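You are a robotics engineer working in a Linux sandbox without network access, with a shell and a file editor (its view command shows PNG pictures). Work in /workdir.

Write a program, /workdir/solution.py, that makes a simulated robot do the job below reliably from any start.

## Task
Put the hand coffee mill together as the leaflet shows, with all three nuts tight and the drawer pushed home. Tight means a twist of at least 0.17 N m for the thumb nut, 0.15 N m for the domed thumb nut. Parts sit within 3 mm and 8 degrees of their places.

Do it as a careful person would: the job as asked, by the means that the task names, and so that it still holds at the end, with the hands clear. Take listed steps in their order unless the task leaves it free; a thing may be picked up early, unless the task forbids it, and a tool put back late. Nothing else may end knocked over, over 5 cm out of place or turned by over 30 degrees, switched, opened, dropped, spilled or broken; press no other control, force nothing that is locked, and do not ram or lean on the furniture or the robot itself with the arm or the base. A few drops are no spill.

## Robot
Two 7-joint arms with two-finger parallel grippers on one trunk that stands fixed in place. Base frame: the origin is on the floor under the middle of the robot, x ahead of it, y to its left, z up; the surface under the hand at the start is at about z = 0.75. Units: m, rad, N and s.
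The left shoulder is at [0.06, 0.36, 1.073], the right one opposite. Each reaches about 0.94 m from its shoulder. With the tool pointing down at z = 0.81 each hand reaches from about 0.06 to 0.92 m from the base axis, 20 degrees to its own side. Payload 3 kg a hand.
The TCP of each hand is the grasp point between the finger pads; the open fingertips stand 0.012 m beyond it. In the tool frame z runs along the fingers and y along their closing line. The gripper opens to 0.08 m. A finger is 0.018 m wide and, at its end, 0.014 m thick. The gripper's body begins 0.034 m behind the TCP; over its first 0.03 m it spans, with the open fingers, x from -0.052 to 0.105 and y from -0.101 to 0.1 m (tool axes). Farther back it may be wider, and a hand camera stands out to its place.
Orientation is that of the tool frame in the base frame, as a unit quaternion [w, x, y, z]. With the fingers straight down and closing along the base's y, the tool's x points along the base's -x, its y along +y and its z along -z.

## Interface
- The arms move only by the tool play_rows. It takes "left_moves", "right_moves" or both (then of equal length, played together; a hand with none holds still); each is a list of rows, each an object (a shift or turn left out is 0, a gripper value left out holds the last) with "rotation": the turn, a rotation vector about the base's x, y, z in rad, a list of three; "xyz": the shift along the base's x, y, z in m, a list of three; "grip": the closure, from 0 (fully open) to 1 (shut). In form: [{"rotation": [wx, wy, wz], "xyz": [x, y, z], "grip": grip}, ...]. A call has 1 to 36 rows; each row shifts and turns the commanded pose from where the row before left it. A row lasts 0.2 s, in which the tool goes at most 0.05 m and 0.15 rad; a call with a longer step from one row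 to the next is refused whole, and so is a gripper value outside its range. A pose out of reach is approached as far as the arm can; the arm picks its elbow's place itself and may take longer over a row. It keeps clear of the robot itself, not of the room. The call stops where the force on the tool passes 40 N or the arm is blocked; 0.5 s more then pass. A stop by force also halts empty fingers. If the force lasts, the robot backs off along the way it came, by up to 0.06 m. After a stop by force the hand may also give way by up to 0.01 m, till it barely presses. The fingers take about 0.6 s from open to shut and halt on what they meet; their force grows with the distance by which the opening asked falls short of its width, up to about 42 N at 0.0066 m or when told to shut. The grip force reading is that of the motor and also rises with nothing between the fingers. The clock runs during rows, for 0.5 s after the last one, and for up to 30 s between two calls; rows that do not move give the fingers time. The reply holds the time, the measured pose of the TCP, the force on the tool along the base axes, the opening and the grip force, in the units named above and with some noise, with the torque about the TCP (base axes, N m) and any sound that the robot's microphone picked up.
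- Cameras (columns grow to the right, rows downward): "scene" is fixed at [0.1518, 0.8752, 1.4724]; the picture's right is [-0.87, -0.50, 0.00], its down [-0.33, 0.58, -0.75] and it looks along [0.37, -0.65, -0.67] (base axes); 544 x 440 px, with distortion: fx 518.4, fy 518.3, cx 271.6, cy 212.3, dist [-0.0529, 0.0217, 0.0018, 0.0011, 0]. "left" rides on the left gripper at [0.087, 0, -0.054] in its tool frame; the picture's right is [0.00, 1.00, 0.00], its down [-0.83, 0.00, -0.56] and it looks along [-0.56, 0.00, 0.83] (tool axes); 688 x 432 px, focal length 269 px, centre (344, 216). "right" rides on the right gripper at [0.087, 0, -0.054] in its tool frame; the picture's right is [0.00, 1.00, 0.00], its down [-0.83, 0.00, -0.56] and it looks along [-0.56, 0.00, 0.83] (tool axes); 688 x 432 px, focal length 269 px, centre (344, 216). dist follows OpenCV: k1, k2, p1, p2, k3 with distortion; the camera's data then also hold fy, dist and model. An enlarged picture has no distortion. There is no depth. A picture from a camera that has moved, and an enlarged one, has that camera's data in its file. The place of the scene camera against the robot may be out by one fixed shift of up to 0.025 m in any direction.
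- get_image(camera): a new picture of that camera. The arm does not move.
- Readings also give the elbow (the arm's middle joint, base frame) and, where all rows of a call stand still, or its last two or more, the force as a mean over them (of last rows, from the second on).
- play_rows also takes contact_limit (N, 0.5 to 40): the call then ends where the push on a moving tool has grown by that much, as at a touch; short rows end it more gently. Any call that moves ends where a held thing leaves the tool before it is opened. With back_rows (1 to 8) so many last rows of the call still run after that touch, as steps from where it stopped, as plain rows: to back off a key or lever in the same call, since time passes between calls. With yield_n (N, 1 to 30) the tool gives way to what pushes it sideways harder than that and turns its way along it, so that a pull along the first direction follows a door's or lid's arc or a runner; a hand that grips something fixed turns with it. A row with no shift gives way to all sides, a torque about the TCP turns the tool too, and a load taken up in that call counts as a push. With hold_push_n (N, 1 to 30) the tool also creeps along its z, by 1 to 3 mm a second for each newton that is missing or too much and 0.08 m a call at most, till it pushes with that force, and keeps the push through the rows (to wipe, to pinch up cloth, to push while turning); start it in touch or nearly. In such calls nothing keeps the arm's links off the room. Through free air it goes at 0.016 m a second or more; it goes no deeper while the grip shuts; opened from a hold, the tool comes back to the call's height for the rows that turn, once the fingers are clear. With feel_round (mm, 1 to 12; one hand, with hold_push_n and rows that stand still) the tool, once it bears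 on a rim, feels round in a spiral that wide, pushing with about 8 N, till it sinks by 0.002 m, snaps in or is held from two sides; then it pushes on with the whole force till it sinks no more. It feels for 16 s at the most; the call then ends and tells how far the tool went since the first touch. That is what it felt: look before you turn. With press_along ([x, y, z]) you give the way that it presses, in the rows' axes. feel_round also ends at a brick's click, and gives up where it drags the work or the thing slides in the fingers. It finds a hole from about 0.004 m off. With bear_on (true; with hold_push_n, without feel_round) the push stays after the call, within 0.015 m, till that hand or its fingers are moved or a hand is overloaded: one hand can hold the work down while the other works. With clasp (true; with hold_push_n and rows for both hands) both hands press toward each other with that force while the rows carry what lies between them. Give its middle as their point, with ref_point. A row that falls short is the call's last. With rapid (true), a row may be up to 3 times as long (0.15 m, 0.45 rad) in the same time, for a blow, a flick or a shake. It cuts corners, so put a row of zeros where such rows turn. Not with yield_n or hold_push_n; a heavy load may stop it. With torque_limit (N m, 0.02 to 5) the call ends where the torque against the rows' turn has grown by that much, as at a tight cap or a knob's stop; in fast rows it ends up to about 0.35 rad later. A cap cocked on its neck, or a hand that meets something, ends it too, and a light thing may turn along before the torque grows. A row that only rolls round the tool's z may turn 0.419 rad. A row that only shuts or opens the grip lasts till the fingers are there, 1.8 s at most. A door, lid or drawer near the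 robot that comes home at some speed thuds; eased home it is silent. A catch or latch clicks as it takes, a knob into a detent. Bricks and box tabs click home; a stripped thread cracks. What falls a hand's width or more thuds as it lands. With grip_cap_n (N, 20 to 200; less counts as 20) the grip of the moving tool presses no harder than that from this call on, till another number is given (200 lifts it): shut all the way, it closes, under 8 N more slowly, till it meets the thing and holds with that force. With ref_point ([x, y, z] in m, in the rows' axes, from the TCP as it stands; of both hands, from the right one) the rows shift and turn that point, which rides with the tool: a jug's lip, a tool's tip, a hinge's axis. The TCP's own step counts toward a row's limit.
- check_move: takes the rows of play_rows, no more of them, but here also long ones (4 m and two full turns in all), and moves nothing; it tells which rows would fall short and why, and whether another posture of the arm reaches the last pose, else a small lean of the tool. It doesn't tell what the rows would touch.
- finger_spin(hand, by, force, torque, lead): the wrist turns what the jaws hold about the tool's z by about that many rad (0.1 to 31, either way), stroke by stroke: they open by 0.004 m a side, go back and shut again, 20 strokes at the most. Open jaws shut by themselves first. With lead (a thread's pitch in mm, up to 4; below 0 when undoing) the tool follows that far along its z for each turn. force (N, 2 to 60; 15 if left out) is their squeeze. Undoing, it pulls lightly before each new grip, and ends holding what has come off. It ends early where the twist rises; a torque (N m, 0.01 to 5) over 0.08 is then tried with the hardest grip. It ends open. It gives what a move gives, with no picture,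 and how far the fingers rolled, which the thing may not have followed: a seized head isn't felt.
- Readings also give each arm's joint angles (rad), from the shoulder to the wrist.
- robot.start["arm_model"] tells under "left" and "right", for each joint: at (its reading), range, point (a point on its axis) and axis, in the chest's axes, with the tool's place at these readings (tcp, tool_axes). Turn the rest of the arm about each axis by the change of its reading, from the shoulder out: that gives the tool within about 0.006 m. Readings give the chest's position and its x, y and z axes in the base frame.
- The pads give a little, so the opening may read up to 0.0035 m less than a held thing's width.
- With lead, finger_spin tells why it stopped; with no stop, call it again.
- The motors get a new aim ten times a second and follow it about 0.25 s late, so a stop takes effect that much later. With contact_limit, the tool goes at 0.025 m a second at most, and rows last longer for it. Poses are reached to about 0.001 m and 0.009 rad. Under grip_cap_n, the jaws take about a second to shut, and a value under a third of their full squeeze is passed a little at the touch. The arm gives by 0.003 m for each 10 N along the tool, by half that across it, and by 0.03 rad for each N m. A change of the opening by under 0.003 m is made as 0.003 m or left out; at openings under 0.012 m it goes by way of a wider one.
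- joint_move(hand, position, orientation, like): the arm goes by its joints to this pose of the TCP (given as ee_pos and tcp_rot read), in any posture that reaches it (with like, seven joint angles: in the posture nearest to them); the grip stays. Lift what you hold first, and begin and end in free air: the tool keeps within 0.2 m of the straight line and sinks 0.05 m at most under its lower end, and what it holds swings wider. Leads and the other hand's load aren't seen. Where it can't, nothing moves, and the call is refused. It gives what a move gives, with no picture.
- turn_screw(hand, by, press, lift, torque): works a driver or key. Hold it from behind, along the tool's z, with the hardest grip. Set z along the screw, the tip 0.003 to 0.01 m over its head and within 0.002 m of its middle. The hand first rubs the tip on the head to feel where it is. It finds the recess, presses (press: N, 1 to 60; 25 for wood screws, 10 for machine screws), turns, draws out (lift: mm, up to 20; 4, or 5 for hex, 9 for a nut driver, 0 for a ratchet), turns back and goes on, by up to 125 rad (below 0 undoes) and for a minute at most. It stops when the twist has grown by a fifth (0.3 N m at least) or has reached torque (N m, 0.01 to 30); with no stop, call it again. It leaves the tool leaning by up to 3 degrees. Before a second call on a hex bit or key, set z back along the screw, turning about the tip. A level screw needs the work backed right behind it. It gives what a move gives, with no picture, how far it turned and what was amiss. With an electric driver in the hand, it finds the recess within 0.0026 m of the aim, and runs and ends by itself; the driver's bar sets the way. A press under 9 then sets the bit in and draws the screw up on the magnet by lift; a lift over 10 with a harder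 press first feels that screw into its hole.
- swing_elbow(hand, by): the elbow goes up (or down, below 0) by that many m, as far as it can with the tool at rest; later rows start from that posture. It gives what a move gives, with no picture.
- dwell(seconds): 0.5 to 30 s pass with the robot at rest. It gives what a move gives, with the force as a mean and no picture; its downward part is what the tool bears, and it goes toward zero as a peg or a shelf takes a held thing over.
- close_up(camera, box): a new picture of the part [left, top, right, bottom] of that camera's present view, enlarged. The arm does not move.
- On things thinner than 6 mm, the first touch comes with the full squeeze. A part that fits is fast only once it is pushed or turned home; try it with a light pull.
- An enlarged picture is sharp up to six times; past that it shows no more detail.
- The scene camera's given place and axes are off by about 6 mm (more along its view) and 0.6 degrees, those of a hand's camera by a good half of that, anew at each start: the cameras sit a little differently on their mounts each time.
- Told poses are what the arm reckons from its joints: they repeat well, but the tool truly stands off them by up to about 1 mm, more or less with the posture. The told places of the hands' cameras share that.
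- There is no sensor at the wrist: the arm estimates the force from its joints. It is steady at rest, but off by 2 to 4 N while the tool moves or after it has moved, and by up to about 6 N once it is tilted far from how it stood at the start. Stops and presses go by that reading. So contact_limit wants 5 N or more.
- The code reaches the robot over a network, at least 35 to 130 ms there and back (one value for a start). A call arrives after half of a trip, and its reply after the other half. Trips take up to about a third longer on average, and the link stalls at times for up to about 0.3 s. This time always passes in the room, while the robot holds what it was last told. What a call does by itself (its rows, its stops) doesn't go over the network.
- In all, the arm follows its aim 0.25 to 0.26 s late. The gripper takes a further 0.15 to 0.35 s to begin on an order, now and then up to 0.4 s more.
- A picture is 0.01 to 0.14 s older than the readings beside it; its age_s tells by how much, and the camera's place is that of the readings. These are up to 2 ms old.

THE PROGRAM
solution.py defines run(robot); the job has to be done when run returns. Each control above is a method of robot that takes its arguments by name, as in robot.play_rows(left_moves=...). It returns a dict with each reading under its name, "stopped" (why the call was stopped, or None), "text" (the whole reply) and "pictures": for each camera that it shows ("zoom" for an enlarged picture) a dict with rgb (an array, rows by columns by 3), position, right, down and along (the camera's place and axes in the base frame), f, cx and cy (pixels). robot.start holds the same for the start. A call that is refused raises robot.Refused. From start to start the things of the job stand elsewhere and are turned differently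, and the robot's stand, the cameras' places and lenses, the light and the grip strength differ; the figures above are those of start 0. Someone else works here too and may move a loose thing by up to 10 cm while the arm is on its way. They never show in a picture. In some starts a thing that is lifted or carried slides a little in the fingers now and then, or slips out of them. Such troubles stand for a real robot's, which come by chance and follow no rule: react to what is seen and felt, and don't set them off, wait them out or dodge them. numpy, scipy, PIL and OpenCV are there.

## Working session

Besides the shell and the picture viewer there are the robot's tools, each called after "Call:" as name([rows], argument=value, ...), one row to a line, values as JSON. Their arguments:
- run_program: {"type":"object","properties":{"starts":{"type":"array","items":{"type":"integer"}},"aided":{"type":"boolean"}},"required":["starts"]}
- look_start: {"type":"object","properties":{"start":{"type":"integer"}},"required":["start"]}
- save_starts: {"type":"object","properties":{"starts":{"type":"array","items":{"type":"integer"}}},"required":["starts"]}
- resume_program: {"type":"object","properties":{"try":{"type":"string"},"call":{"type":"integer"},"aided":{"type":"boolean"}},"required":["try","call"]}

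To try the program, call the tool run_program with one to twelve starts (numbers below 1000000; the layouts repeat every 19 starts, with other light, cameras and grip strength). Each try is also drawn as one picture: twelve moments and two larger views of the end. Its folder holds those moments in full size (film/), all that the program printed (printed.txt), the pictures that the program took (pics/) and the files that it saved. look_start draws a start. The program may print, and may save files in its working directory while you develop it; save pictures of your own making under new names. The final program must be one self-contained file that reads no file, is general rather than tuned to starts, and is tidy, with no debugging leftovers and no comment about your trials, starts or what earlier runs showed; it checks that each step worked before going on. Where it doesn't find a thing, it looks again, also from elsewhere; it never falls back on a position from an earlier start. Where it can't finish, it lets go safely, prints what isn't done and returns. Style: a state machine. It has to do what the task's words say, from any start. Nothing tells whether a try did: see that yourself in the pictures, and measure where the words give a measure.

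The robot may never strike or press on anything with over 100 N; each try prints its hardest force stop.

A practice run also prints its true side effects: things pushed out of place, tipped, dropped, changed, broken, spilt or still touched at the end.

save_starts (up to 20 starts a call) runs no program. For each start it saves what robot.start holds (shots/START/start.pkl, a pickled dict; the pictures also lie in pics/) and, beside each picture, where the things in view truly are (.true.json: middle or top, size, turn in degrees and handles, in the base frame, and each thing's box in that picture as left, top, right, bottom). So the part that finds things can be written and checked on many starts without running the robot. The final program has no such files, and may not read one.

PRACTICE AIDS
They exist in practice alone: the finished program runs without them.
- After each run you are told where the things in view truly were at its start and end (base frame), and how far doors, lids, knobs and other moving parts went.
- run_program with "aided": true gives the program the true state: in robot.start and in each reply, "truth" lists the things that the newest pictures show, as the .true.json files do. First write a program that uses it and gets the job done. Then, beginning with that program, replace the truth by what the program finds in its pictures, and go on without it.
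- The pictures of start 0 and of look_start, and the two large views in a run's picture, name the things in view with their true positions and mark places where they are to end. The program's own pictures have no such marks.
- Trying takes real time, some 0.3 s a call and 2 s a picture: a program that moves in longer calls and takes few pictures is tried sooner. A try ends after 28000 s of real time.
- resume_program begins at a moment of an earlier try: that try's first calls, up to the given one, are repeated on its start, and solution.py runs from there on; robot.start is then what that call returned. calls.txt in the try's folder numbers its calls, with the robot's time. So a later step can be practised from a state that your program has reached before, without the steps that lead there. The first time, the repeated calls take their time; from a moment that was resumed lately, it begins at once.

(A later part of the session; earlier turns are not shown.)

Call:
run_program(starts=[67,68,69,70,71,72,73,74,75,76,77,78])

```text
start 67: the program ran to its end; ended at 287 s after 222 calls; force stops 0; side effects: none; picture: runs/029_start67/film.png
truly, at the start (base frame, m): mill case middle [0.477, 0.32, 0.802], turned 66.0 degrees; burr spindle middle [0.635, 0.338, 0.808], turned 35.0 degrees; ring burr middle [0.578, 0.495, 0.765], turned 65.0 degrees; hopper middle [0.567, 0.638, 0.777], turned 164.0 degrees; thrust collar middle [0.697, 0.328, 0.754], turned 158.0 degrees; crank middle [0.634, 0.175, 0.769], turned -64.0 degrees; grounds drawer middle [0.532, 0.03, 0.771], turned -81.0 degrees; thumb nut middle [0.406, 0.469, 0.759], turned 98.0 degrees; thumb nut middle [0.418, 0.158, 0.759], turned -83.0 degrees; domed thumb nut middle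 [0.696, 0.057, 0.76], turned 70.0 degrees; mint syrup middle [0.508, -0.19, 0.816], turned -87.0 degrees; vanilla syrup middle [0.578, -0.115, 0.816], turned -84.0 degrees
truly, at the end (base frame, m): mill case middle [0.477, 0.32, 0.802], turned 66.0 degrees; burr spindle middle [0.635, 0.338, 0.808], turned 35.0 degrees; ring burr middle [0.578, 0.495, 0.765], turned 65.0 degrees; hopper middle [0.567, 0.638, 0.777], turned 164.0 degrees; thrust collar middle [0.697, 0.328, 0.754], turned 158.0 degrees; crank middle [0.634, 0.175, 0.769], turned -64.0 degrees; grounds drawer middle [0.532, 0.03, 0.771], turned -81.0 degrees; thumb nut middle [0.406, 0.469, 0.759], turned 98.0 degrees; thumb nut middle [0.418, 0.158, 0.759], turned -83.0 degrees; domed thumb nut middle [0.696, 0.057, 0.76], turned 70.0 degrees; syrup stand middle [0.563, -0.38, 0.767], turned -90.0 degrees
case: 'NoneType' object is not subscriptable
case: 'NoneType' object is not subscriptable
case: 'NoneType' object is not subscriptable
case: 'NoneType' object is not subscriptable
case: 'NoneType' object is not subscriptable
case: 'NoneType' object is not subscriptable
Not done: case, spindle, ring burr, hopper, first thumb nut, second thumb nut, collar, crank, domed nut, drawer.

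start 68: the program ran to its end; ended at 288 s after 220 calls; force stops 0; side effects: none; picture: runs/029_start68/film.png
truly, at the start (base frame, m): mill case middle [0.501, 0.2, 0.802], turned -36.0 degrees; burr spindle middle [0.661, 0.185, 0.808], turned -13.0 degrees; ring burr middle [0.548, 0.358, 0.765], turned 151.0 degrees; hopper middle [0.648, 0.518, 0.777], turned 3.0 degrees; thrust collar middle [0.444, 0.381, 0.754], turned -127.0 degrees; crank middle [0.788, 0.001, 0.769], turned -2.0 degrees; grounds drawer middle [0.584, -0.015, 0.771], turned -28.0 degrees; thumb nut middle [0.711, 0.08, 0.759], turned -140.0 degrees; thumb nut middle [0.722, 0.281, 0.759], turned -88.0 degrees; domed thumb nut middle [0.65, 0.269, 0.76], turned 163.0 degrees; vanilla syrup middle [0.628, -0.165, 0.816], turned -84.0 degrees; mint syrup middle [0.558, -0.24, 0.816], turned -87.0 degrees
truly, at the end (base frame, m): mill case middle [0.501, 0.2, 0.802], turned -36.0 degrees; burr spindle middle [0.661, 0.185, 0.808], turned -13.0 degrees; ring burr middle [0.548, 0.358, 0.765], turned 151.0 degrees; hopper middle [0.648, 0.518, 0.777], turned 3.0 degrees; crank middle [0.788, 0.001, 0.769], turned -2.0 degrees; grounds drawer middle [0.584, -0.015, 0.771], turned -28.0 degrees; thumb nut middle [0.711, 0.08, 0.759], turned -140.0 degrees; thumb nut middle [0.722, 0.281, 0.759], turned -88.0 degrees; domed thumb nut middle [0.65, 0.269, 0.76], turned 163.0 degrees
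case: 'NoneType' object is not subscriptable
case: 'NoneType' object is not subscriptable
case: 'NoneType' object is not subscriptable
case: 'NoneType' object is not subscriptable
case: 'NoneType' object is not subscriptable
case: 'NoneType' object is not subscriptable
Not done: case, spindle, ring burr, hopper, first thumb nut, second thumb nut, collar, crank, domed nut, drawer.

start 69: the program ran to its end; ended at 290 s after 221 calls; force stops 0; side effects: none; picture: runs/029_start69/film.png
truly, at the start (base frame, m): mill case middle [0.674, 0.264, 0.802], turned -91.0 degrees; burr spindle middle [0.66, 0.425, 0.808], turned -68.0 degrees; ring burr middle [0.517, 0.307, 0.765], turned 50.0 degrees; hopper middle [0.47, 0.475, 0.777], turned -114.0 degrees; thrust collar middle [0.595, 0.62, 0.754], turned 26.0 degrees; crank middle [0.562, 0.144, 0.769], turned -174.0 degrees; grounds drawer middle [0.575, -0.048, 0.771], turned -110.0 degrees; thumb nut middle [0.618, 0.052, 0.759], turned -152.0 degrees; thumb nut middle [0.378, 0.188, 0.759], turned -50.0 degrees; domed thumb nut middle [0.693, 0.153, 0.76], turned 162.0 degrees; vanilla syrup middle [0.628, -0.165, 0.816], turned -84.0 degrees; mint syrup middle [0.558, -0.24, 0.816], turned -87.0 degrees; cherry syrup middle [0.718, -0.245, 0.816], turned -98.0 degrees; mill leaflet middle [0.908, 0.239, 0.883], turned -90.0 degrees
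truly, at the end (base frame, m): mill case middle [0.674, 0.264, 0.802], turned -91.0 degrees; burr spindle middle [0.66, 0.425, 0.808], turned -68.0 degrees; ring burr middle [0.517, 0.307, 0.765], turned 50.0 degrees; hopper middle [0.47, 0.475, 0.777], turned -114.0 degrees; thrust collar middle [0.595, 0.62, 0.754], turned 26.0 degrees; crank middle [0.562, 0.144, 0.769], turned -174.0 degrees; grounds drawer middle [0.575, -0.048, 0.771], turned -110.0 degrees; thumb nut middle [0.618, 0.052, 0.759], turned -152.0 degrees; thumb nut middle [0.378, 0.188, 0.759], turned -50.0 degrees; domed thumb nut middle [0.693, 0.153, 0.76], turned 162.0 degrees
case: 'NoneType' object is not subscriptable
case: 'NoneType' object is not subscriptable
case: 'NoneType' object is not subscriptable
case: 'NoneType' object is not subscriptable
case: 'NoneType' object is not subscriptable
case: 'NoneType' object is not subscriptable
Not done: case, spindle, ring burr, hopper, first thumb nut, second thumb nut, collar, crank, domed nut, drawer.

start 70: the program ran to its end; ended at 292 s after 220 calls; force stops 0; side effects: none; picture: runs/029_start70/film.png
truly, at the start (base frame, m): mill case middle [0.662, 0.209, 0.802], turned -88.0 degrees; burr spindle middle [0.677, 0.533, 0.808], turned 12.0 degrees; ring burr middle [0.489, 0.223, 0.765], turned 159.0 degrees; hopper middle [0.594, 0.471, 0.777], turned 91.0 degrees; thrust collar middle [0.538, 0.296, 0.754], turned 52.0 degrees; crank middle [0.731, 0.031, 0.769], turned 79.0 degrees; grounds drawer middle [0.518, 0.02, 0.771], turned -78.0 degrees; thumb nut middle [0.544, 0.112, 0.759], turned 34.0 degrees; thumb nut middle [0.541, 0.349, 0.759], turned -90.0 degrees; domed thumb nut middle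 [0.822, -0.082, 0.76], turned 71.0 degrees; vanilla syrup middle [0.628, -0.165, 0.816], turned -84.0 degrees; mint syrup middle [0.558, -0.24, 0.816], turned -87.0 degrees; cherry syrup middle [0.718, -0.245, 0.816], turned -98.0 degrees
truly, at the end (base frame, m): mill case middle [0.662, 0.209, 0.802], turned -88.0 degrees; burr spindle middle [0.677, 0.533, 0.808], turned 12.0 degrees; ring burr middle [0.489, 0.223, 0.765], turned 159.0 degrees; hopper middle [0.594, 0.471, 0.777], turned 91.0 degrees; thrust collar middle [0.538, 0.296, 0.754], turned 52.0 degrees; crank middle [0.731, 0.031, 0.769], turned 79.0 degrees; grounds drawer middle [0.518, 0.02, 0.771], turned -78.0 degrees; thumb nut middle [0.544, 0.112, 0.759], turned 34.0 degrees; thumb nut middle [0.541, 0.349, 0.759], turned -90.0 degrees; domed thumb nut middle [0.822, -0.082, 0.76], turned 71.0 degrees
case: 'NoneType' object is not subscriptable
case: 'NoneType' object is not subscriptable
case: 'NoneType' object is not subscriptable
case: 'NoneType' object is not subscriptable
case: 'NoneType' object is not subscriptable
case: 'NoneType' object is not subscriptable
Not done: case, spindle, ring burr, hopper, first thumb nut, second thumb nut, collar, crank, domed nut, drawer.

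start 71: the program ran to its end; ended at 282 s after 221 calls; force stops 0; side effects: none; picture: runs/029_start71/film.png
truly, at the start (base frame, m): mill case middle [0.663, 0.36, 0.802], turned -90.0 degrees; burr spindle middle [0.51, 0.443, 0.808], turned -137.0 degrees; ring burr middle [0.593, 0.218, 0.765], turned 131.0 degrees; hopper middle [0.62, 0.716, 0.777], turned 170.0 degrees; thrust collar middle [0.762, 0.514, 0.754], turned 95.0 degrees; crank middle [0.709, 0.212, 0.769], turned 165.0 degrees; grounds drawer middle [0.519, 0.042, 0.771], turned -180.0 degrees; thumb nut middle [0.496, 0.174, 0.759], turned 66.0 degrees; thumb nut middle [0.53, 0.371, 0.759], turned 117.0 degrees; domed thumb nut middle [0.424, 0.216, 0.76], turned 179.0 degrees; vanilla syrup middle [0.628, -0.065, 0.816], turned -84.0 degrees; mint syrup middle [0.558, -0.14, 0.816], turned -87.0 degrees; cherry syrup middle [0.718, -0.145, 0.816], turned -98.0 degrees
truly, at the end (base frame, m): mill case middle [0.663, 0.36, 0.802], turned -90.0 degrees; burr spindle middle [0.51, 0.443, 0.808], turned -137.0 degrees; ring burr middle [0.593, 0.218, 0.765], turned 131.0 degrees; hopper middle [0.62, 0.716, 0.777], turned 170.0 degrees; thrust collar middle [0.762, 0.514, 0.754], turned 95.0 degrees; crank middle [0.709, 0.212, 0.769], turned 165.0 degrees; grounds drawer middle [0.519, 0.042, 0.771], turned -180.0 degrees; thumb nut middle [0.496, 0.174, 0.759], turned 66.0 degrees; thumb nut middle [0.53, 0.371, 0.759], turned 117.0 degrees; domed thumb nut middle [0.424, 0.216, 0.76], turned 179.0 degrees
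case: 'NoneType' object is not subscriptable
case: 'NoneType' object is not subscriptable
case: 'NoneType' object is not subscriptable
case: 'NoneType' object is not subscriptable
case: 'NoneType' object is not subscriptable
case: 'NoneType' object is not subscriptable
Not done: case, spindle, ring burr, hopper, first thumb nut, second thumb nut, collar, crank, domed nut, drawer.

start 72: the program ran to its end; ended at 272 s after 220 calls; force stops 0; side effects: none; picture: runs/029_start72/film.png
truly, at the start (base frame, m): mill case middle [0.5, 0.075, 0.802], turned 10.0 degrees; burr spindle middle [0.612, 0.435, 0.808], turned -81.0 degrees; ring burr middle [0.539, 0.229, 0.765], turned 129.0 degrees; hopper middle [0.62, 0.652, 0.777], turned 57.0 degrees; thrust collar middle [0.706, 0.502, 0.754], turned -3.0 degrees; crank middle [0.73, 0.273, 0.769], turned -178.0 degrees; grounds drawer middle [0.779, 0.018, 0.771], turned -156.0 degrees; thumb nut middle [0.543, 0.474, 0.759], turned -63.0 degrees; thumb nut middle [0.714, 0.325, 0.759], turned -61.0 degrees; domed thumb nut middle [0.547, 0.372, 0.76], turned -132.0 degrees; mint syrup middle [0.608, -0.19, 0.816], turned -87.0 degrees; vanilla syrup middle [0.678, -0.115, 0.816], turned -84.0 degrees; cherry syrup middle [0.768, -0.195, 0.816], turned -98.0 degrees
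truly, at the end (base frame, m): mill case middle [0.5, 0.075, 0.802], turned 10.0 degrees; burr spindle middle [0.612, 0.435, 0.808], turned -81.0 degrees; ring burr middle [0.539, 0.229, 0.765], turned 129.0 degrees; hopper middle [0.62, 0.652, 0.777], turned 57.0 degrees; thrust collar middle [0.706, 0.502, 0.754], turned -3.0 degrees; crank middle [0.73, 0.273, 0.769], turned -178.0 degrees; grounds drawer middle [0.779, 0.018, 0.771], turned -156.0 degrees; thumb nut middle [0.543, 0.474, 0.759], turned -63.0 degrees; thumb nut middle [0.714, 0.325, 0.759], turned -61.0 degrees; domed thumb nut middle [0.547, 0.372, 0.76], turned -132.0 degrees
case: 'NoneType' object is not subscriptable
case: 'NoneType' object is not subscriptable
case: 'NoneType' object is not subscriptable
case: 'NoneType' object is not subscriptable
case: 'NoneType' object is not subscriptable
case: 'NoneType' object is not subscriptable
Not done: case, spindle, ring burr, hopper, first thumb nut, second thumb nut, collar, crank, domed nut, drawer.

start 73: the program ran to its end; ended at 280 s after 221 calls; force stops 0; side effects: none; picture: runs/029_start73/film.png
truly, at the start (base frame, m): mill case middle [0.653, 0.303, 0.802], turned 76.0 degrees; burr spindle middle [0.355, 0.459, 0.808], turned -89.0 degrees; ring burr middle [0.497, 0.45, 0.765], turned 160.0 degrees; hopper middle [0.698, 0.569, 0.777], turned 93.0 degrees; thrust collar middle [0.567, 0.68, 0.754], turned -122.0 degrees; crank middle [0.475, 0.343, 0.769], turned 109.0 degrees; grounds drawer middle [0.453, 0.094, 0.771], turned 115.0 degrees; thumb nut middle [0.466, 0.243, 0.759], turned 15.0 degrees; thumb nut middle [0.364, 0.33, 0.759], turned -167.0 degrees; domed thumb nut middle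 [0.573, 0.139, 0.76], turned 171.0 degrees; vanilla syrup middle [0.578, -0.115, 0.816], turned -84.0 degrees; mint syrup middle [0.508, -0.19, 0.816], turned -87.0 degrees; cherry syrup middle [0.668, -0.195, 0.816], turned -98.0 degrees
truly, at the end (base frame, m): mill case middle [0.653, 0.303, 0.802], turned 76.0 degrees; burr spindle middle [0.355, 0.459, 0.808], turned -89.0 degrees; ring burr middle [0.497, 0.45, 0.765], turned 160.0 degrees; hopper middle [0.698, 0.569, 0.777], turned 93.0 degrees; thrust collar middle [0.567, 0.68, 0.754], turned -122.0 degrees; grounds drawer middle [0.453, 0.094, 0.771], turned 115.0 degrees; thumb nut middle [0.364, 0.33, 0.759], turned -167.0 degrees; domed thumb nut middle [0.573, 0.139, 0.76], turned 171.0 degrees; syrup stand middle [0.563, -0.38, 0.767], turned -90.0 degrees
case: 'NoneType' object is not subscriptable
case: 'NoneType' object is not subscriptable
case: 'NoneType' object is not subscriptable
case: 'NoneType' object is not subscriptable
case: 'NoneType' object is not subscriptable
case: 'NoneType' object is not subscriptable
Not done: case, spindle, ring burr, hopper, first thumb nut, second thumb nut, collar, crank, domed nut, drawer.

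start 74: the program ran to its end; ended at 284 s after 221 calls; force stops 0; side effects: none; picture: runs/029_start74/film.png
truly, at the start (base frame, m): mill case middle [0.66, 0.402, 0.802], turned -85.0 degrees; burr spindle middle [0.681, 0.264, 0.808], turned -80.0 degrees; ring burr middle [0.409, 0.385, 0.765], turned -57.0 degrees; hopper middle [0.689, 0.669, 0.777], turned 157.0 degrees; thrust collar middle [0.542, 0.475, 0.754], turned 123.0 degrees; crank middle [0.723, 0.067, 0.769], turned -159.0 degrees; grounds drawer middle [0.554, 0.137, 0.771], turned -19.0 degrees; thumb nut middle [0.47, 0.31, 0.759], turned -105.0 degrees; thumb nut middle [0.318, 0.248, 0.759], turned -133.0 degrees; domed thumb nut middle [0.734, 0.141, 0.76], turned -67.0 degrees; vanilla syrup middle [0.578, -0.065, 0.816], turned -84.0 degrees; mint syrup middle [0.508, -0.14, 0.816], turned -87.0 degrees; cherry syrup middle [0.668, -0.145, 0.816], turned -98.0 degrees
truly, at the end (base frame, m): mill case middle [0.66, 0.402, 0.802], turned -85.0 degrees; burr spindle middle [0.681, 0.264, 0.808], turned -80.0 degrees; ring burr middle [0.409, 0.385, 0.765], turned -57.0 degrees; hopper middle [0.689, 0.669, 0.777], turned 157.0 degrees; thrust collar middle [0.542, 0.475, 0.754], turned 123.0 degrees; crank middle [0.723, 0.067, 0.769], turned -159.0 degrees; grounds drawer middle [0.554, 0.137, 0.771], turned -19.0 degrees; thumb nut middle [0.47, 0.31, 0.759], turned -105.0 degrees; thumb nut middle [0.318, 0.248, 0.759], turned -133.0 degrees; domed thumb nut middle [0.734, 0.141, 0.76], turned -67.0 degrees; dip pump middle [0.683, -0.505, 0.832], turned -90.0 degrees
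case: 'NoneType' object is not subscriptable
case: 'NoneType' object is not subscriptable
case: 'NoneType' object is not subscriptable
case: 'NoneType' object is not subscriptable
case: 'NoneType' object is not subscriptable
case: 'NoneType' object is not subscriptable
Not done: case, spindle, ring burr, hopper, first thumb nut, second thumb nut, collar, crank, domed nut, drawer.

start 75: the program ran to its end; ended at 279 s after 220 calls; force stops 0; side effects: none; picture: runs/029_start75/film.png
truly, at the start (base frame, m): mill case middle [0.696, 0.194, 0.802], turned 180.0 degrees; burr spindle middle [0.483, 0.374, 0.808], turned 124.0 degrees; ring burr middle [0.56, 0.357, 0.765], turned 0.0 degrees; hopper middle [0.725, 0.531, 0.777], turned -68.0 degrees; thrust collar middle [0.572, 0.179, 0.754], turned -160.0 degrees; crank middle [0.82, -0.044, 0.769], turned -61.0 degrees; grounds drawer middle [0.615, -0.019, 0.771], turned -48.0 degrees; thumb nut middle [0.448, 0.266, 0.759], turned 10.0 degrees; thumb nut middle [0.44, 0.162, 0.759], turned 161.0 degrees; domed thumb nut middle [0.714, 0.393, 0.76], turned 23.0 degrees; mint syrup middle [0.608, -0.24, 0.816], turned -87.0 degrees; vanilla syrup middle [0.678, -0.165, 0.816], turned -84.0 degrees
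truly, at the end (base frame, m): mill case middle [0.696, 0.194, 0.802], turned 180.0 degrees; burr spindle middle [0.483, 0.374, 0.808], turned 124.0 degrees; ring burr middle [0.56, 0.357, 0.765], turned 0.0 degrees; hopper middle [0.725, 0.531, 0.777], turned -68.0 degrees; thrust collar middle [0.572, 0.179, 0.754], turned -160.0 degrees; crank middle [0.82, -0.044, 0.769], turned -61.0 degrees; grounds drawer middle [0.615, -0.019, 0.771], turned -48.0 degrees; thumb nut middle [0.448, 0.266, 0.759], turned 10.0 degrees; thumb nut middle [0.44, 0.162, 0.759], turned 161.0 degrees; domed thumb nut middle [0.714, 0.393, 0.76], turned 23.0 degrees
case: 'NoneType' object is not subscriptable
case: 'NoneType' object is not subscriptable
case: 'NoneType' object is not subscriptable
case: 'NoneType' object is not subscriptable
case: 'NoneType' object is not subscriptable
case: 'NoneType' object is not subscriptable
Not done: case, spindle, ring burr, hopper, first thumb nut, second thumb nut, collar, crank, domed nut, drawer.

start 76: the program ran to its end; ended at 284 s after 220 calls; force stops 0; side effects: none; picture: runs/029_start76/film.png
truly, at the start (base frame, m): mill case middle [0.622, 0.269, 0.802], turned -2.0 degrees; burr spindle middle [0.753, 0.283, 0.808], turned -66.0 degrees; ring burr middle [0.444, 0.287, 0.765], turned -62.0 degrees; hopper middle [0.667, 0.592, 0.777], turned 71.0 degrees; thrust collar middle [0.552, 0.386, 0.754], turned -53.0 degrees; crank middle [0.488, 0.1, 0.769], turned 25.0 degrees; grounds drawer middle [0.495, -0.053, 0.771], turned 137.0 degrees; thumb nut middle [0.44, 0.187, 0.759], turned -108.0 degrees; thumb nut middle [0.771, 0.056, 0.759], turned 58.0 degrees; domed thumb nut middle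 [0.756, 0.195, 0.76], turned 28.0 degrees; vanilla syrup middle [0.628, -0.165, 0.816], turned -84.0 degrees; mint syrup middle [0.558, -0.24, 0.816], turned -87.0 degrees; cherry syrup middle [0.718, -0.245, 0.816], turned -98.0 degrees
truly, at the end (base frame, m): mill case middle [0.622, 0.269, 0.802], turned -2.0 degrees; burr spindle middle [0.753, 0.283, 0.808], turned -66.0 degrees; ring burr middle [0.444, 0.287, 0.765], turned -62.0 degrees; hopper middle [0.667, 0.592, 0.777], turned 71.0 degrees; thrust collar middle [0.552, 0.386, 0.754], turned -53.0 degrees; crank middle [0.488, 0.1, 0.769], turned 25.0 degrees; grounds drawer middle [0.495, -0.053, 0.771], turned 137.0 degrees; thumb nut middle [0.44, 0.187, 0.759], turned -108.0 degrees; thumb nut middle [0.771, 0.056, 0.759], turned 58.0 degrees; domed thumb nut middle [0.756, 0.195, 0.76], turned 28.0 degrees
case: 'NoneType' object is not subscriptable
case: 'NoneType' object is not subscriptable
case: 'NoneType' object is not subscriptable
case: 'NoneType' object is not subscriptable
case: 'NoneType' object is not subscriptable
case: 'NoneType' object is not subscriptable
Not done: case, spindle, ring burr, hopper, first thumb nut, second thumb nut, collar, crank, domed nut, drawer.

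start 77: the program ran to its end; ended at 283 s after 221 calls; force stops 0; side effects: none; picture: runs/029_start77/film.png
truly, at the start (base frame, m): mill case middle [0.762, 0.296, 0.802], turned -173.0 degrees; burr spindle middle [0.595, 0.226, 0.808], turned 99.0 degrees; ring burr middle [0.505, 0.415, 0.765], turned 16.0 degrees; hopper middle [0.659, 0.554, 0.777], turned 93.0 degrees; thrust collar middle [0.67, 0.421, 0.754], turned 147.0 degrees; crank middle [0.773, 0.014, 0.769], turned 175.0 degrees; grounds drawer middle [0.533, 0.049, 0.771], turned 93.0 degrees; thumb nut middle [0.58, 0.327, 0.759], turned 117.0 degrees; thumb nut middle [0.576, 0.43, 0.759], turned 60.0 degrees; domed thumb nut middle [0.565, 0.161, 0.76], turned -77.0 degrees; vanilla syrup middle [0.678, -0.115, 0.816], turned -84.0 degrees; mint syrup middle [0.608, -0.19, 0.816], turned -87.0 degrees
truly, at the end (base frame, m): mill case middle [0.762, 0.296, 0.802], turned -173.0 degrees; burr spindle middle [0.595, 0.226, 0.808], turned 99.0 degrees; ring burr middle [0.505, 0.415, 0.765], turned 16.0 degrees; hopper middle [0.659, 0.554, 0.777], turned 93.0 degrees; thrust collar middle [0.67, 0.421, 0.754], turned 147.0 degrees; crank middle [0.773, 0.014, 0.769], turned 175.0 degrees; grounds drawer middle [0.533, 0.049, 0.771], turned 93.0 degrees; thumb nut middle [0.58, 0.327, 0.759], turned 117.0 degrees; thumb nut middle [0.576, 0.43, 0.759], turned 60.0 degrees; domed thumb nut middle [0.565, 0.161, 0.76], turned -77.0 degrees
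case: 'NoneType' object is not subscriptable
case: 'NoneType' object is not subscriptable
case: 'NoneType' object is not subscriptable
case: 'NoneType' object is not subscriptable
case: 'NoneType' object is not subscriptable
case: 'NoneType' object is not subscriptable
Not done: case, spindle, ring burr, hopper, first thumb nut, second thumb nut, collar, crank, domed nut, drawer.

start 78: the program ran to its end; ended at 275 s after 221 calls; force stops 0; side effects: none; picture: runs/029_start78/film.png
truly, at the start (base frame, m): mill case middle [0.657, 0.207, 0.802], turned -170.0 degrees; burr spindle middle [0.522, 0.324, 0.808], turned -53.0 degrees; ring burr middle [0.606, 0.408, 0.765], turned 15.0 degrees; hopper middle [0.667, 0.592, 0.777], turned 137.0 degrees; thrust collar middle [0.683, 0.371, 0.754], turned 58.0 degrees; crank middle [0.429, 0.275, 0.769], turned -64.0 degrees; grounds drawer middle [0.849, -0.067, 0.771], turned -55.0 degrees; thumb nut middle [0.673, 0.05, 0.759], turned 152.0 degrees; thumb nut middle [0.471, 0.05, 0.759], turned 157.0 degrees; domed thumb nut middle [0.604, -0.068, 0.76], turned 22.0 degrees; vanilla syrup middle [0.628, -0.165, 0.816], turned -84.0 degrees; mint syrup middle [0.558, -0.24, 0.816], turned -87.0 degrees; cherry syrup middle [0.718, -0.245, 0.816], turned -98.0 degrees
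truly, at the end (base frame, m): mill case middle [0.657, 0.207, 0.802], turned -170.0 degrees; burr spindle middle [0.522, 0.324, 0.808], turned -53.0 degrees; ring burr middle [0.606, 0.408, 0.765], turned 15.0 degrees; hopper middle [0.667, 0.592, 0.777], turned 137.0 degrees; thrust collar middle [0.683, 0.371, 0.754], turned 58.0 degrees; crank middle [0.429, 0.275, 0.769], turned -64.0 degrees; grounds drawer middle [0.849, -0.067, 0.771], turned -55.0 degrees; thumb nut middle [0.673, 0.05, 0.759], turned 152.0 degrees; thumb nut middle [0.471, 0.05, 0.759], turned 157.0 degrees; domed thumb nut middle [0.604, -0.068, 0.76], turned 22.0 degrees
case: 'NoneType' object is not subscriptable
case: 'NoneType' object is not subscriptable
case: 'NoneType' object is not subscriptable
case: 'NoneType' object is not subscriptable
case: 'NoneType' object is not subscriptable
case: 'NoneType' object is not subscriptable
Not done: case, spindle, ring burr, hopper, first thumb nut, second thumb nut, collar, crank, domed nut, drawer.
```

```bash
cd /workdir; grep -A14 "SETBACK ERROR" runs/029_start67/log.txt | head -40; cat dev/z_debug.py
```

```text
  47.9 c40   SETBACK ERROR Traceback (most recent call last):
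  File "solution.py", line 2491, in new
    try: r=old(self)
           ~~~^^^^^^
  File "solution.py", line 2062, in survey
    self.crew.survey()
    ~~~~~~~~~~~~~~~~^^
  File "solution.py", line 1965, in survey
    self.spot_case(firsts)
    ~~~~~~~~~~~~~~^^^^^^^^
  File "solution.py", line 1933, in spot_case
    spots = self.spot(case, far, [(case.rests[0], TABLE, TABLE_TOP)], 5)
  File "solution.py", line 2433, in new
    r=old(self,*a,**k); fn(self,r,*a,**k); return r
  File "solution.py", line 1842, in spot
--
  94.0 c76   SETBACK ERROR Traceback (most recent call last):
  File "solution.py", line 2491, in new
    try: r=old(self)
           ~~~^^^^^^
  File "solution.py", line 2062, in survey
    self.crew.survey()
    ~~~~~~~~~~~~~~~~^^
  File "solution.py", line 1965, in survey
    self.spot_case(firsts)
    ~~~~~~~~~~~~~~^^^^^^^^
  File "solution.py", line 1933, in spot_case
    spots = self.spot(case, far, [(case.rests[0], TABLE, TABLE_TOP)], 5)
  File "solution.py", line 2433, in new
    r=old(self,*a,**k); fn(self,r,*a,**k); return r
  File "solution.py", line 1842, in spot
--
 141.1 c113   SETBACK ERROR Traceback (most recent call last):
  File "solution.py", line 2491, in new
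    try: r=old(self)
           ~~~^^^^^^
  File "solution.py", line 2062, in survey
    self.crew.survey()
    ~~~~~~~~~~~~~~~~^^
  File "solution.py", line 1965, in survey


# ---- development only
import pickle, time, traceback, sys
_LOG=open('log.txt','w',buffering=1); _N=[0]; _T=[0.0]; _C=[0]; _J=[None]; _TAG=['']
def log(*a): print('%6.1f c%d'%(_T[0],_C[0]),*a,file=_LOG)
def fmt(T): return '[%.1f %.1f %.1f] y%.1f t%.1f'%(*(T[:3,3]/MM),math.degrees(yaw_of(T)),math.degrees(tilt_of(T)))
def _draw(placed,tag):
    ims={}
    for view,shape,rel in placed:
        if id(view) not in ims: ims[id(view)]=(255*(view.rgb[:,:,::-1]/255.)**0.7).astype(np.uint8).copy()
        im=ims[id(view)]; t=Trace(view,shape,rel,0.6*MM)
        if len(t.points):
            m=t.likeness(np.zeros(len(t.points)),0.2*MM)[0].max(1)
            for (u,v),k in zip(t.pixels,m): cv2.circle(im,(int(u*16),int(v*16)),12,(0,255,0) if k>0.4 else (0,0,255),-1,cv2.LINE_AA,4)
    for k,im in enumerate(ims.values()): cv2.imwrite('d%03d_%s%d.jpg'%(_N[0],tag,k),im,[1,80])
    _N[0]+=1
def _name(shape):
    j=_J[0]; return next((p.name.split()[0] for p in j.bench.parts if p.shape is shape),'square')
_locate=locate
def locate(shapes,views,guess,leeway,reach):
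    f,m=_locate(shapes,views,guess,leeway,reach); who=sys._getframe(1).f_code.co_name
    if who=='fit': who=sys._getframe(2).f_code.co_name
    if who not in('spot','<listcomp>','sight_square','best_of'):
        b=_J[0].bench; n=_name(shapes[0]); rel=inverse(b.case.frame)@f
        log('   fit d%03d'%_N[0],who,n,'met %.2f'%m,'d',((f[:3,3]-guess[:3,3])/MM).round(1),np.degrees(turn_between(guess,f)).round(1),fmt(f) if n=='case' or np.linalg.norm(rel[:2,3])>.2 else 'rel '+fmt(rel))
        _draw(laid(shapes,views,f),n)
    elif who=='sight_square': _J[0]._sq=(views,shapes); _J[0]._sqm=getattr(_J[0],'_sqm',[])[-3:]+[round(m,2)]
    return f,m
def _after(cls,name,fn):
    old=getattr(cls,name)
    def new(self,*a,**k):
        r=old(self,*a,**k); fn(self,r,*a,**k); return r
    setattr(cls,name,new)
def _sq(c,r,arm):
    f=c.bench.spindle.frame@pose(Z*SQUARE*MM); log('   square d%03d'%_N[0],[float(x) for x in _J[0]._sqm],r,fmt(inverse(c.bench.case.frame)@f)); _draw(laid(_J[0]._sq[1],_J[0]._sq[0],f),'square')
_after(Crew,'sight_square',_sq)
def _spot(c,r,part,views,*a):
    white=c.bench.left.white
    log('   spot',part.name,' | '.join('%.2f %s'%(s,fmt(f)) for s,f in r[:(5 if part.tint is None else 3)]),'tint',[np.round(t,2).tolist() for t in [v.tint(part.shape,r[0][1],white) for v in views] if t is not None][:2] if r else '')
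_after(Crew,'spot',_spot)
def _mo(c,r,part,views,guesses):
    guess=guesses[0]
    log('   make_out d%03d'%_N[0],part.name,'met %.2f'%r[1],fmt(guess),'->',fmt(r[0])); _draw(laid([part.shape],views,r[0]),'ex')
_after(Crew,'make_out',_mo)
def _cal(c,r,arm,views,*a):
    P=laid([c.bench.case.shape],views,c.bench.case.frame)
    log('   calib',arm.side,(arm.mount[:3,3]/MM).round(2),turn_between(np.eye(4),arm.mount).round(4),'met %.2f'%support(P),fmt(c.bench.case.frame))
_after(Crew,'calibrate',_cal)
def _ori(c,r,views):
    f=c.bench.case.frame; F=[f@pose(yaw=k*math.pi/2) for k in range(4)]
    log('   orient',fmt(f),'tops',[round(float(support(laid([c.bench.case.shape],views,g))),2) for g in F[:2]],'fronts',[round((matches(laid([c.opening],views,g))-.3).sum()) for g in F])
_after(Crew,'orient_case',_ori)
_after(Arm,'feel',lambda a,r,t,*x:log('   feel short %.1f'%(r/MM),'F',a.reading[a.side+'_ft_force'],'side',((a.tool[:3,3]-t[:3,3])/MM).round(1)))
_after(Arm,'grip',lambda a,r,o:log('   grip %.1f'%(a.opening/MM)))
_travel=Crew.travel
def travel(c,arm,goal,*a):
    t0,q0=arm.tool,arm.joints
    try: _travel(c,arm,goal,*a)
    except Setback as e:
        log('   travel:',e,'from',fmt(t0),'h%.2f'%heading_of(t0),q0.round(2).tolist(),'to',fmt(goal),'h%.2f'%heading_of(goal),'now',fmt(arm.tool)); _save(_J[0],'plan'); raise
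Crew.travel=travel
_after(Arm,'wriggle',lambda a,r,t,*x:log('   wriggle short %.1f'%(r/MM),'F',a.reading[a.side+'_ft_force'],'side',((a.tool[:3,3]-t[:3,3])/MM).round(1)))
_follow=Arm.follow
def follow(a,poses,*x,**k):
    tr=a.track(poses) if len(poses)>6 else None; _follow(a,poses,*x,**k)
    if tr and (np.abs(tr[-1]-a.joints).max()>.15): log('   track',tr[-1].round(2),'real',a.joints.round(2))
Arm.follow=follow
_call=Arm.call
def _tour(c,r,steps):
    if len(steps)>1: pickle.dump(([[dict(rgb=cv2.imencode('.png',v.rgb)[1],told=v.told,f=v.f,centre=v.centre) for v in g] for g in r],_J[0]._start.get('truth')),open('tour.pk','wb'))
_after(Crew,'tour',_tour)
TIME_ALLOWED=1500; SETBACKS_A_STEP=6
def call(self,name,**k):
    _C[0]+=1; t0=_T[0]
    if _T[0]>1800 or _C[0]>1800: raise KeyboardInterrupt('cap')
    try: r=getattr(self.robot,name)(**k)
    except self.robot.Refused as e: log('   REFUSED',name,e); raise Refused(f'{name} was refused: {e}')
    _T[0]=r.get('t',_T[0])
    if r.get('stopped') or name in('joint_move','swing_elbow','finger_spin'): log('   call',name,'%.1fs'%(_T[0]-t0),r.get('stopped'),r.get('fingers rolled',''),'q',np.round(r.get(self.side+'_joint angles',[]),2).tolist())
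    if f'{self.side}_ee_pos' in r: self.reading=r
    if 'left the tool' in (r.get('stopped') or ''): raise Dropped('the part slipped out of the fingers')
    return r
Arm.call=call
def _wrap(name):
    old=getattr(Job,name)
    def new(self):
        t0=time.process_time(); m=self.move
        log(name.upper(),self.step.name)
        _save(self,name)
        try: r=old(self)
        except Setback as e: log('  SETBACK',e); raise
        except Exception: log('  SETBACK ERROR',traceback.format_exc()); raise
        if name=='plan' and r is State.GRASP:
            m=self.move; t=m.hold.part.frame@m.hold.grip; g=m.goal@m.hold.grip
            log('  move',m.hold.arm.side,m.hold.part.name,'at',fmt(m.hold.part.frame),'h%.1f>%.1f lean %.2f>%.2f'%(heading_of(t),heading_of(g),math.atan2(t[2,0],-t[2,2]),math.atan2(g[2,0],-g[2,2])),'fit' if m.fitting else 'to '+fmt(m.goal),'cpu %.1f'%(time.process_time()-t0))
        return r
    setattr(Job,name,new)
def _save(j,name):
    if name=='plan':
        b=j.bench
        pickle.dump(dict(fixed=b.fixed.astype(np.float32),parts=[(p.frame,p.known,p.mounted,p.done,p.spoilt) for p in b.parts],arms=[(a.mount,a.calibrated,{k:v for k,v in a.reading.items() if k not in('pictures','truth')}) for a in b.arms],start=None),open('st%03d.pk'%_C[0],'wb'))
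for _s in State:
    if _s is not State.END: _wrap(_s.name.lower())
def run(robot):
    j=_J[0]=Job(robot); j._start=robot.start; pickle.dump(robot.start,open('start.pk','wb'))
    try: j.run()
    except BaseException: log(traceback.format_exc()); print(traceback.format_exc()[-600:])
    log('END cpu %.0f'%time.process_time())
```

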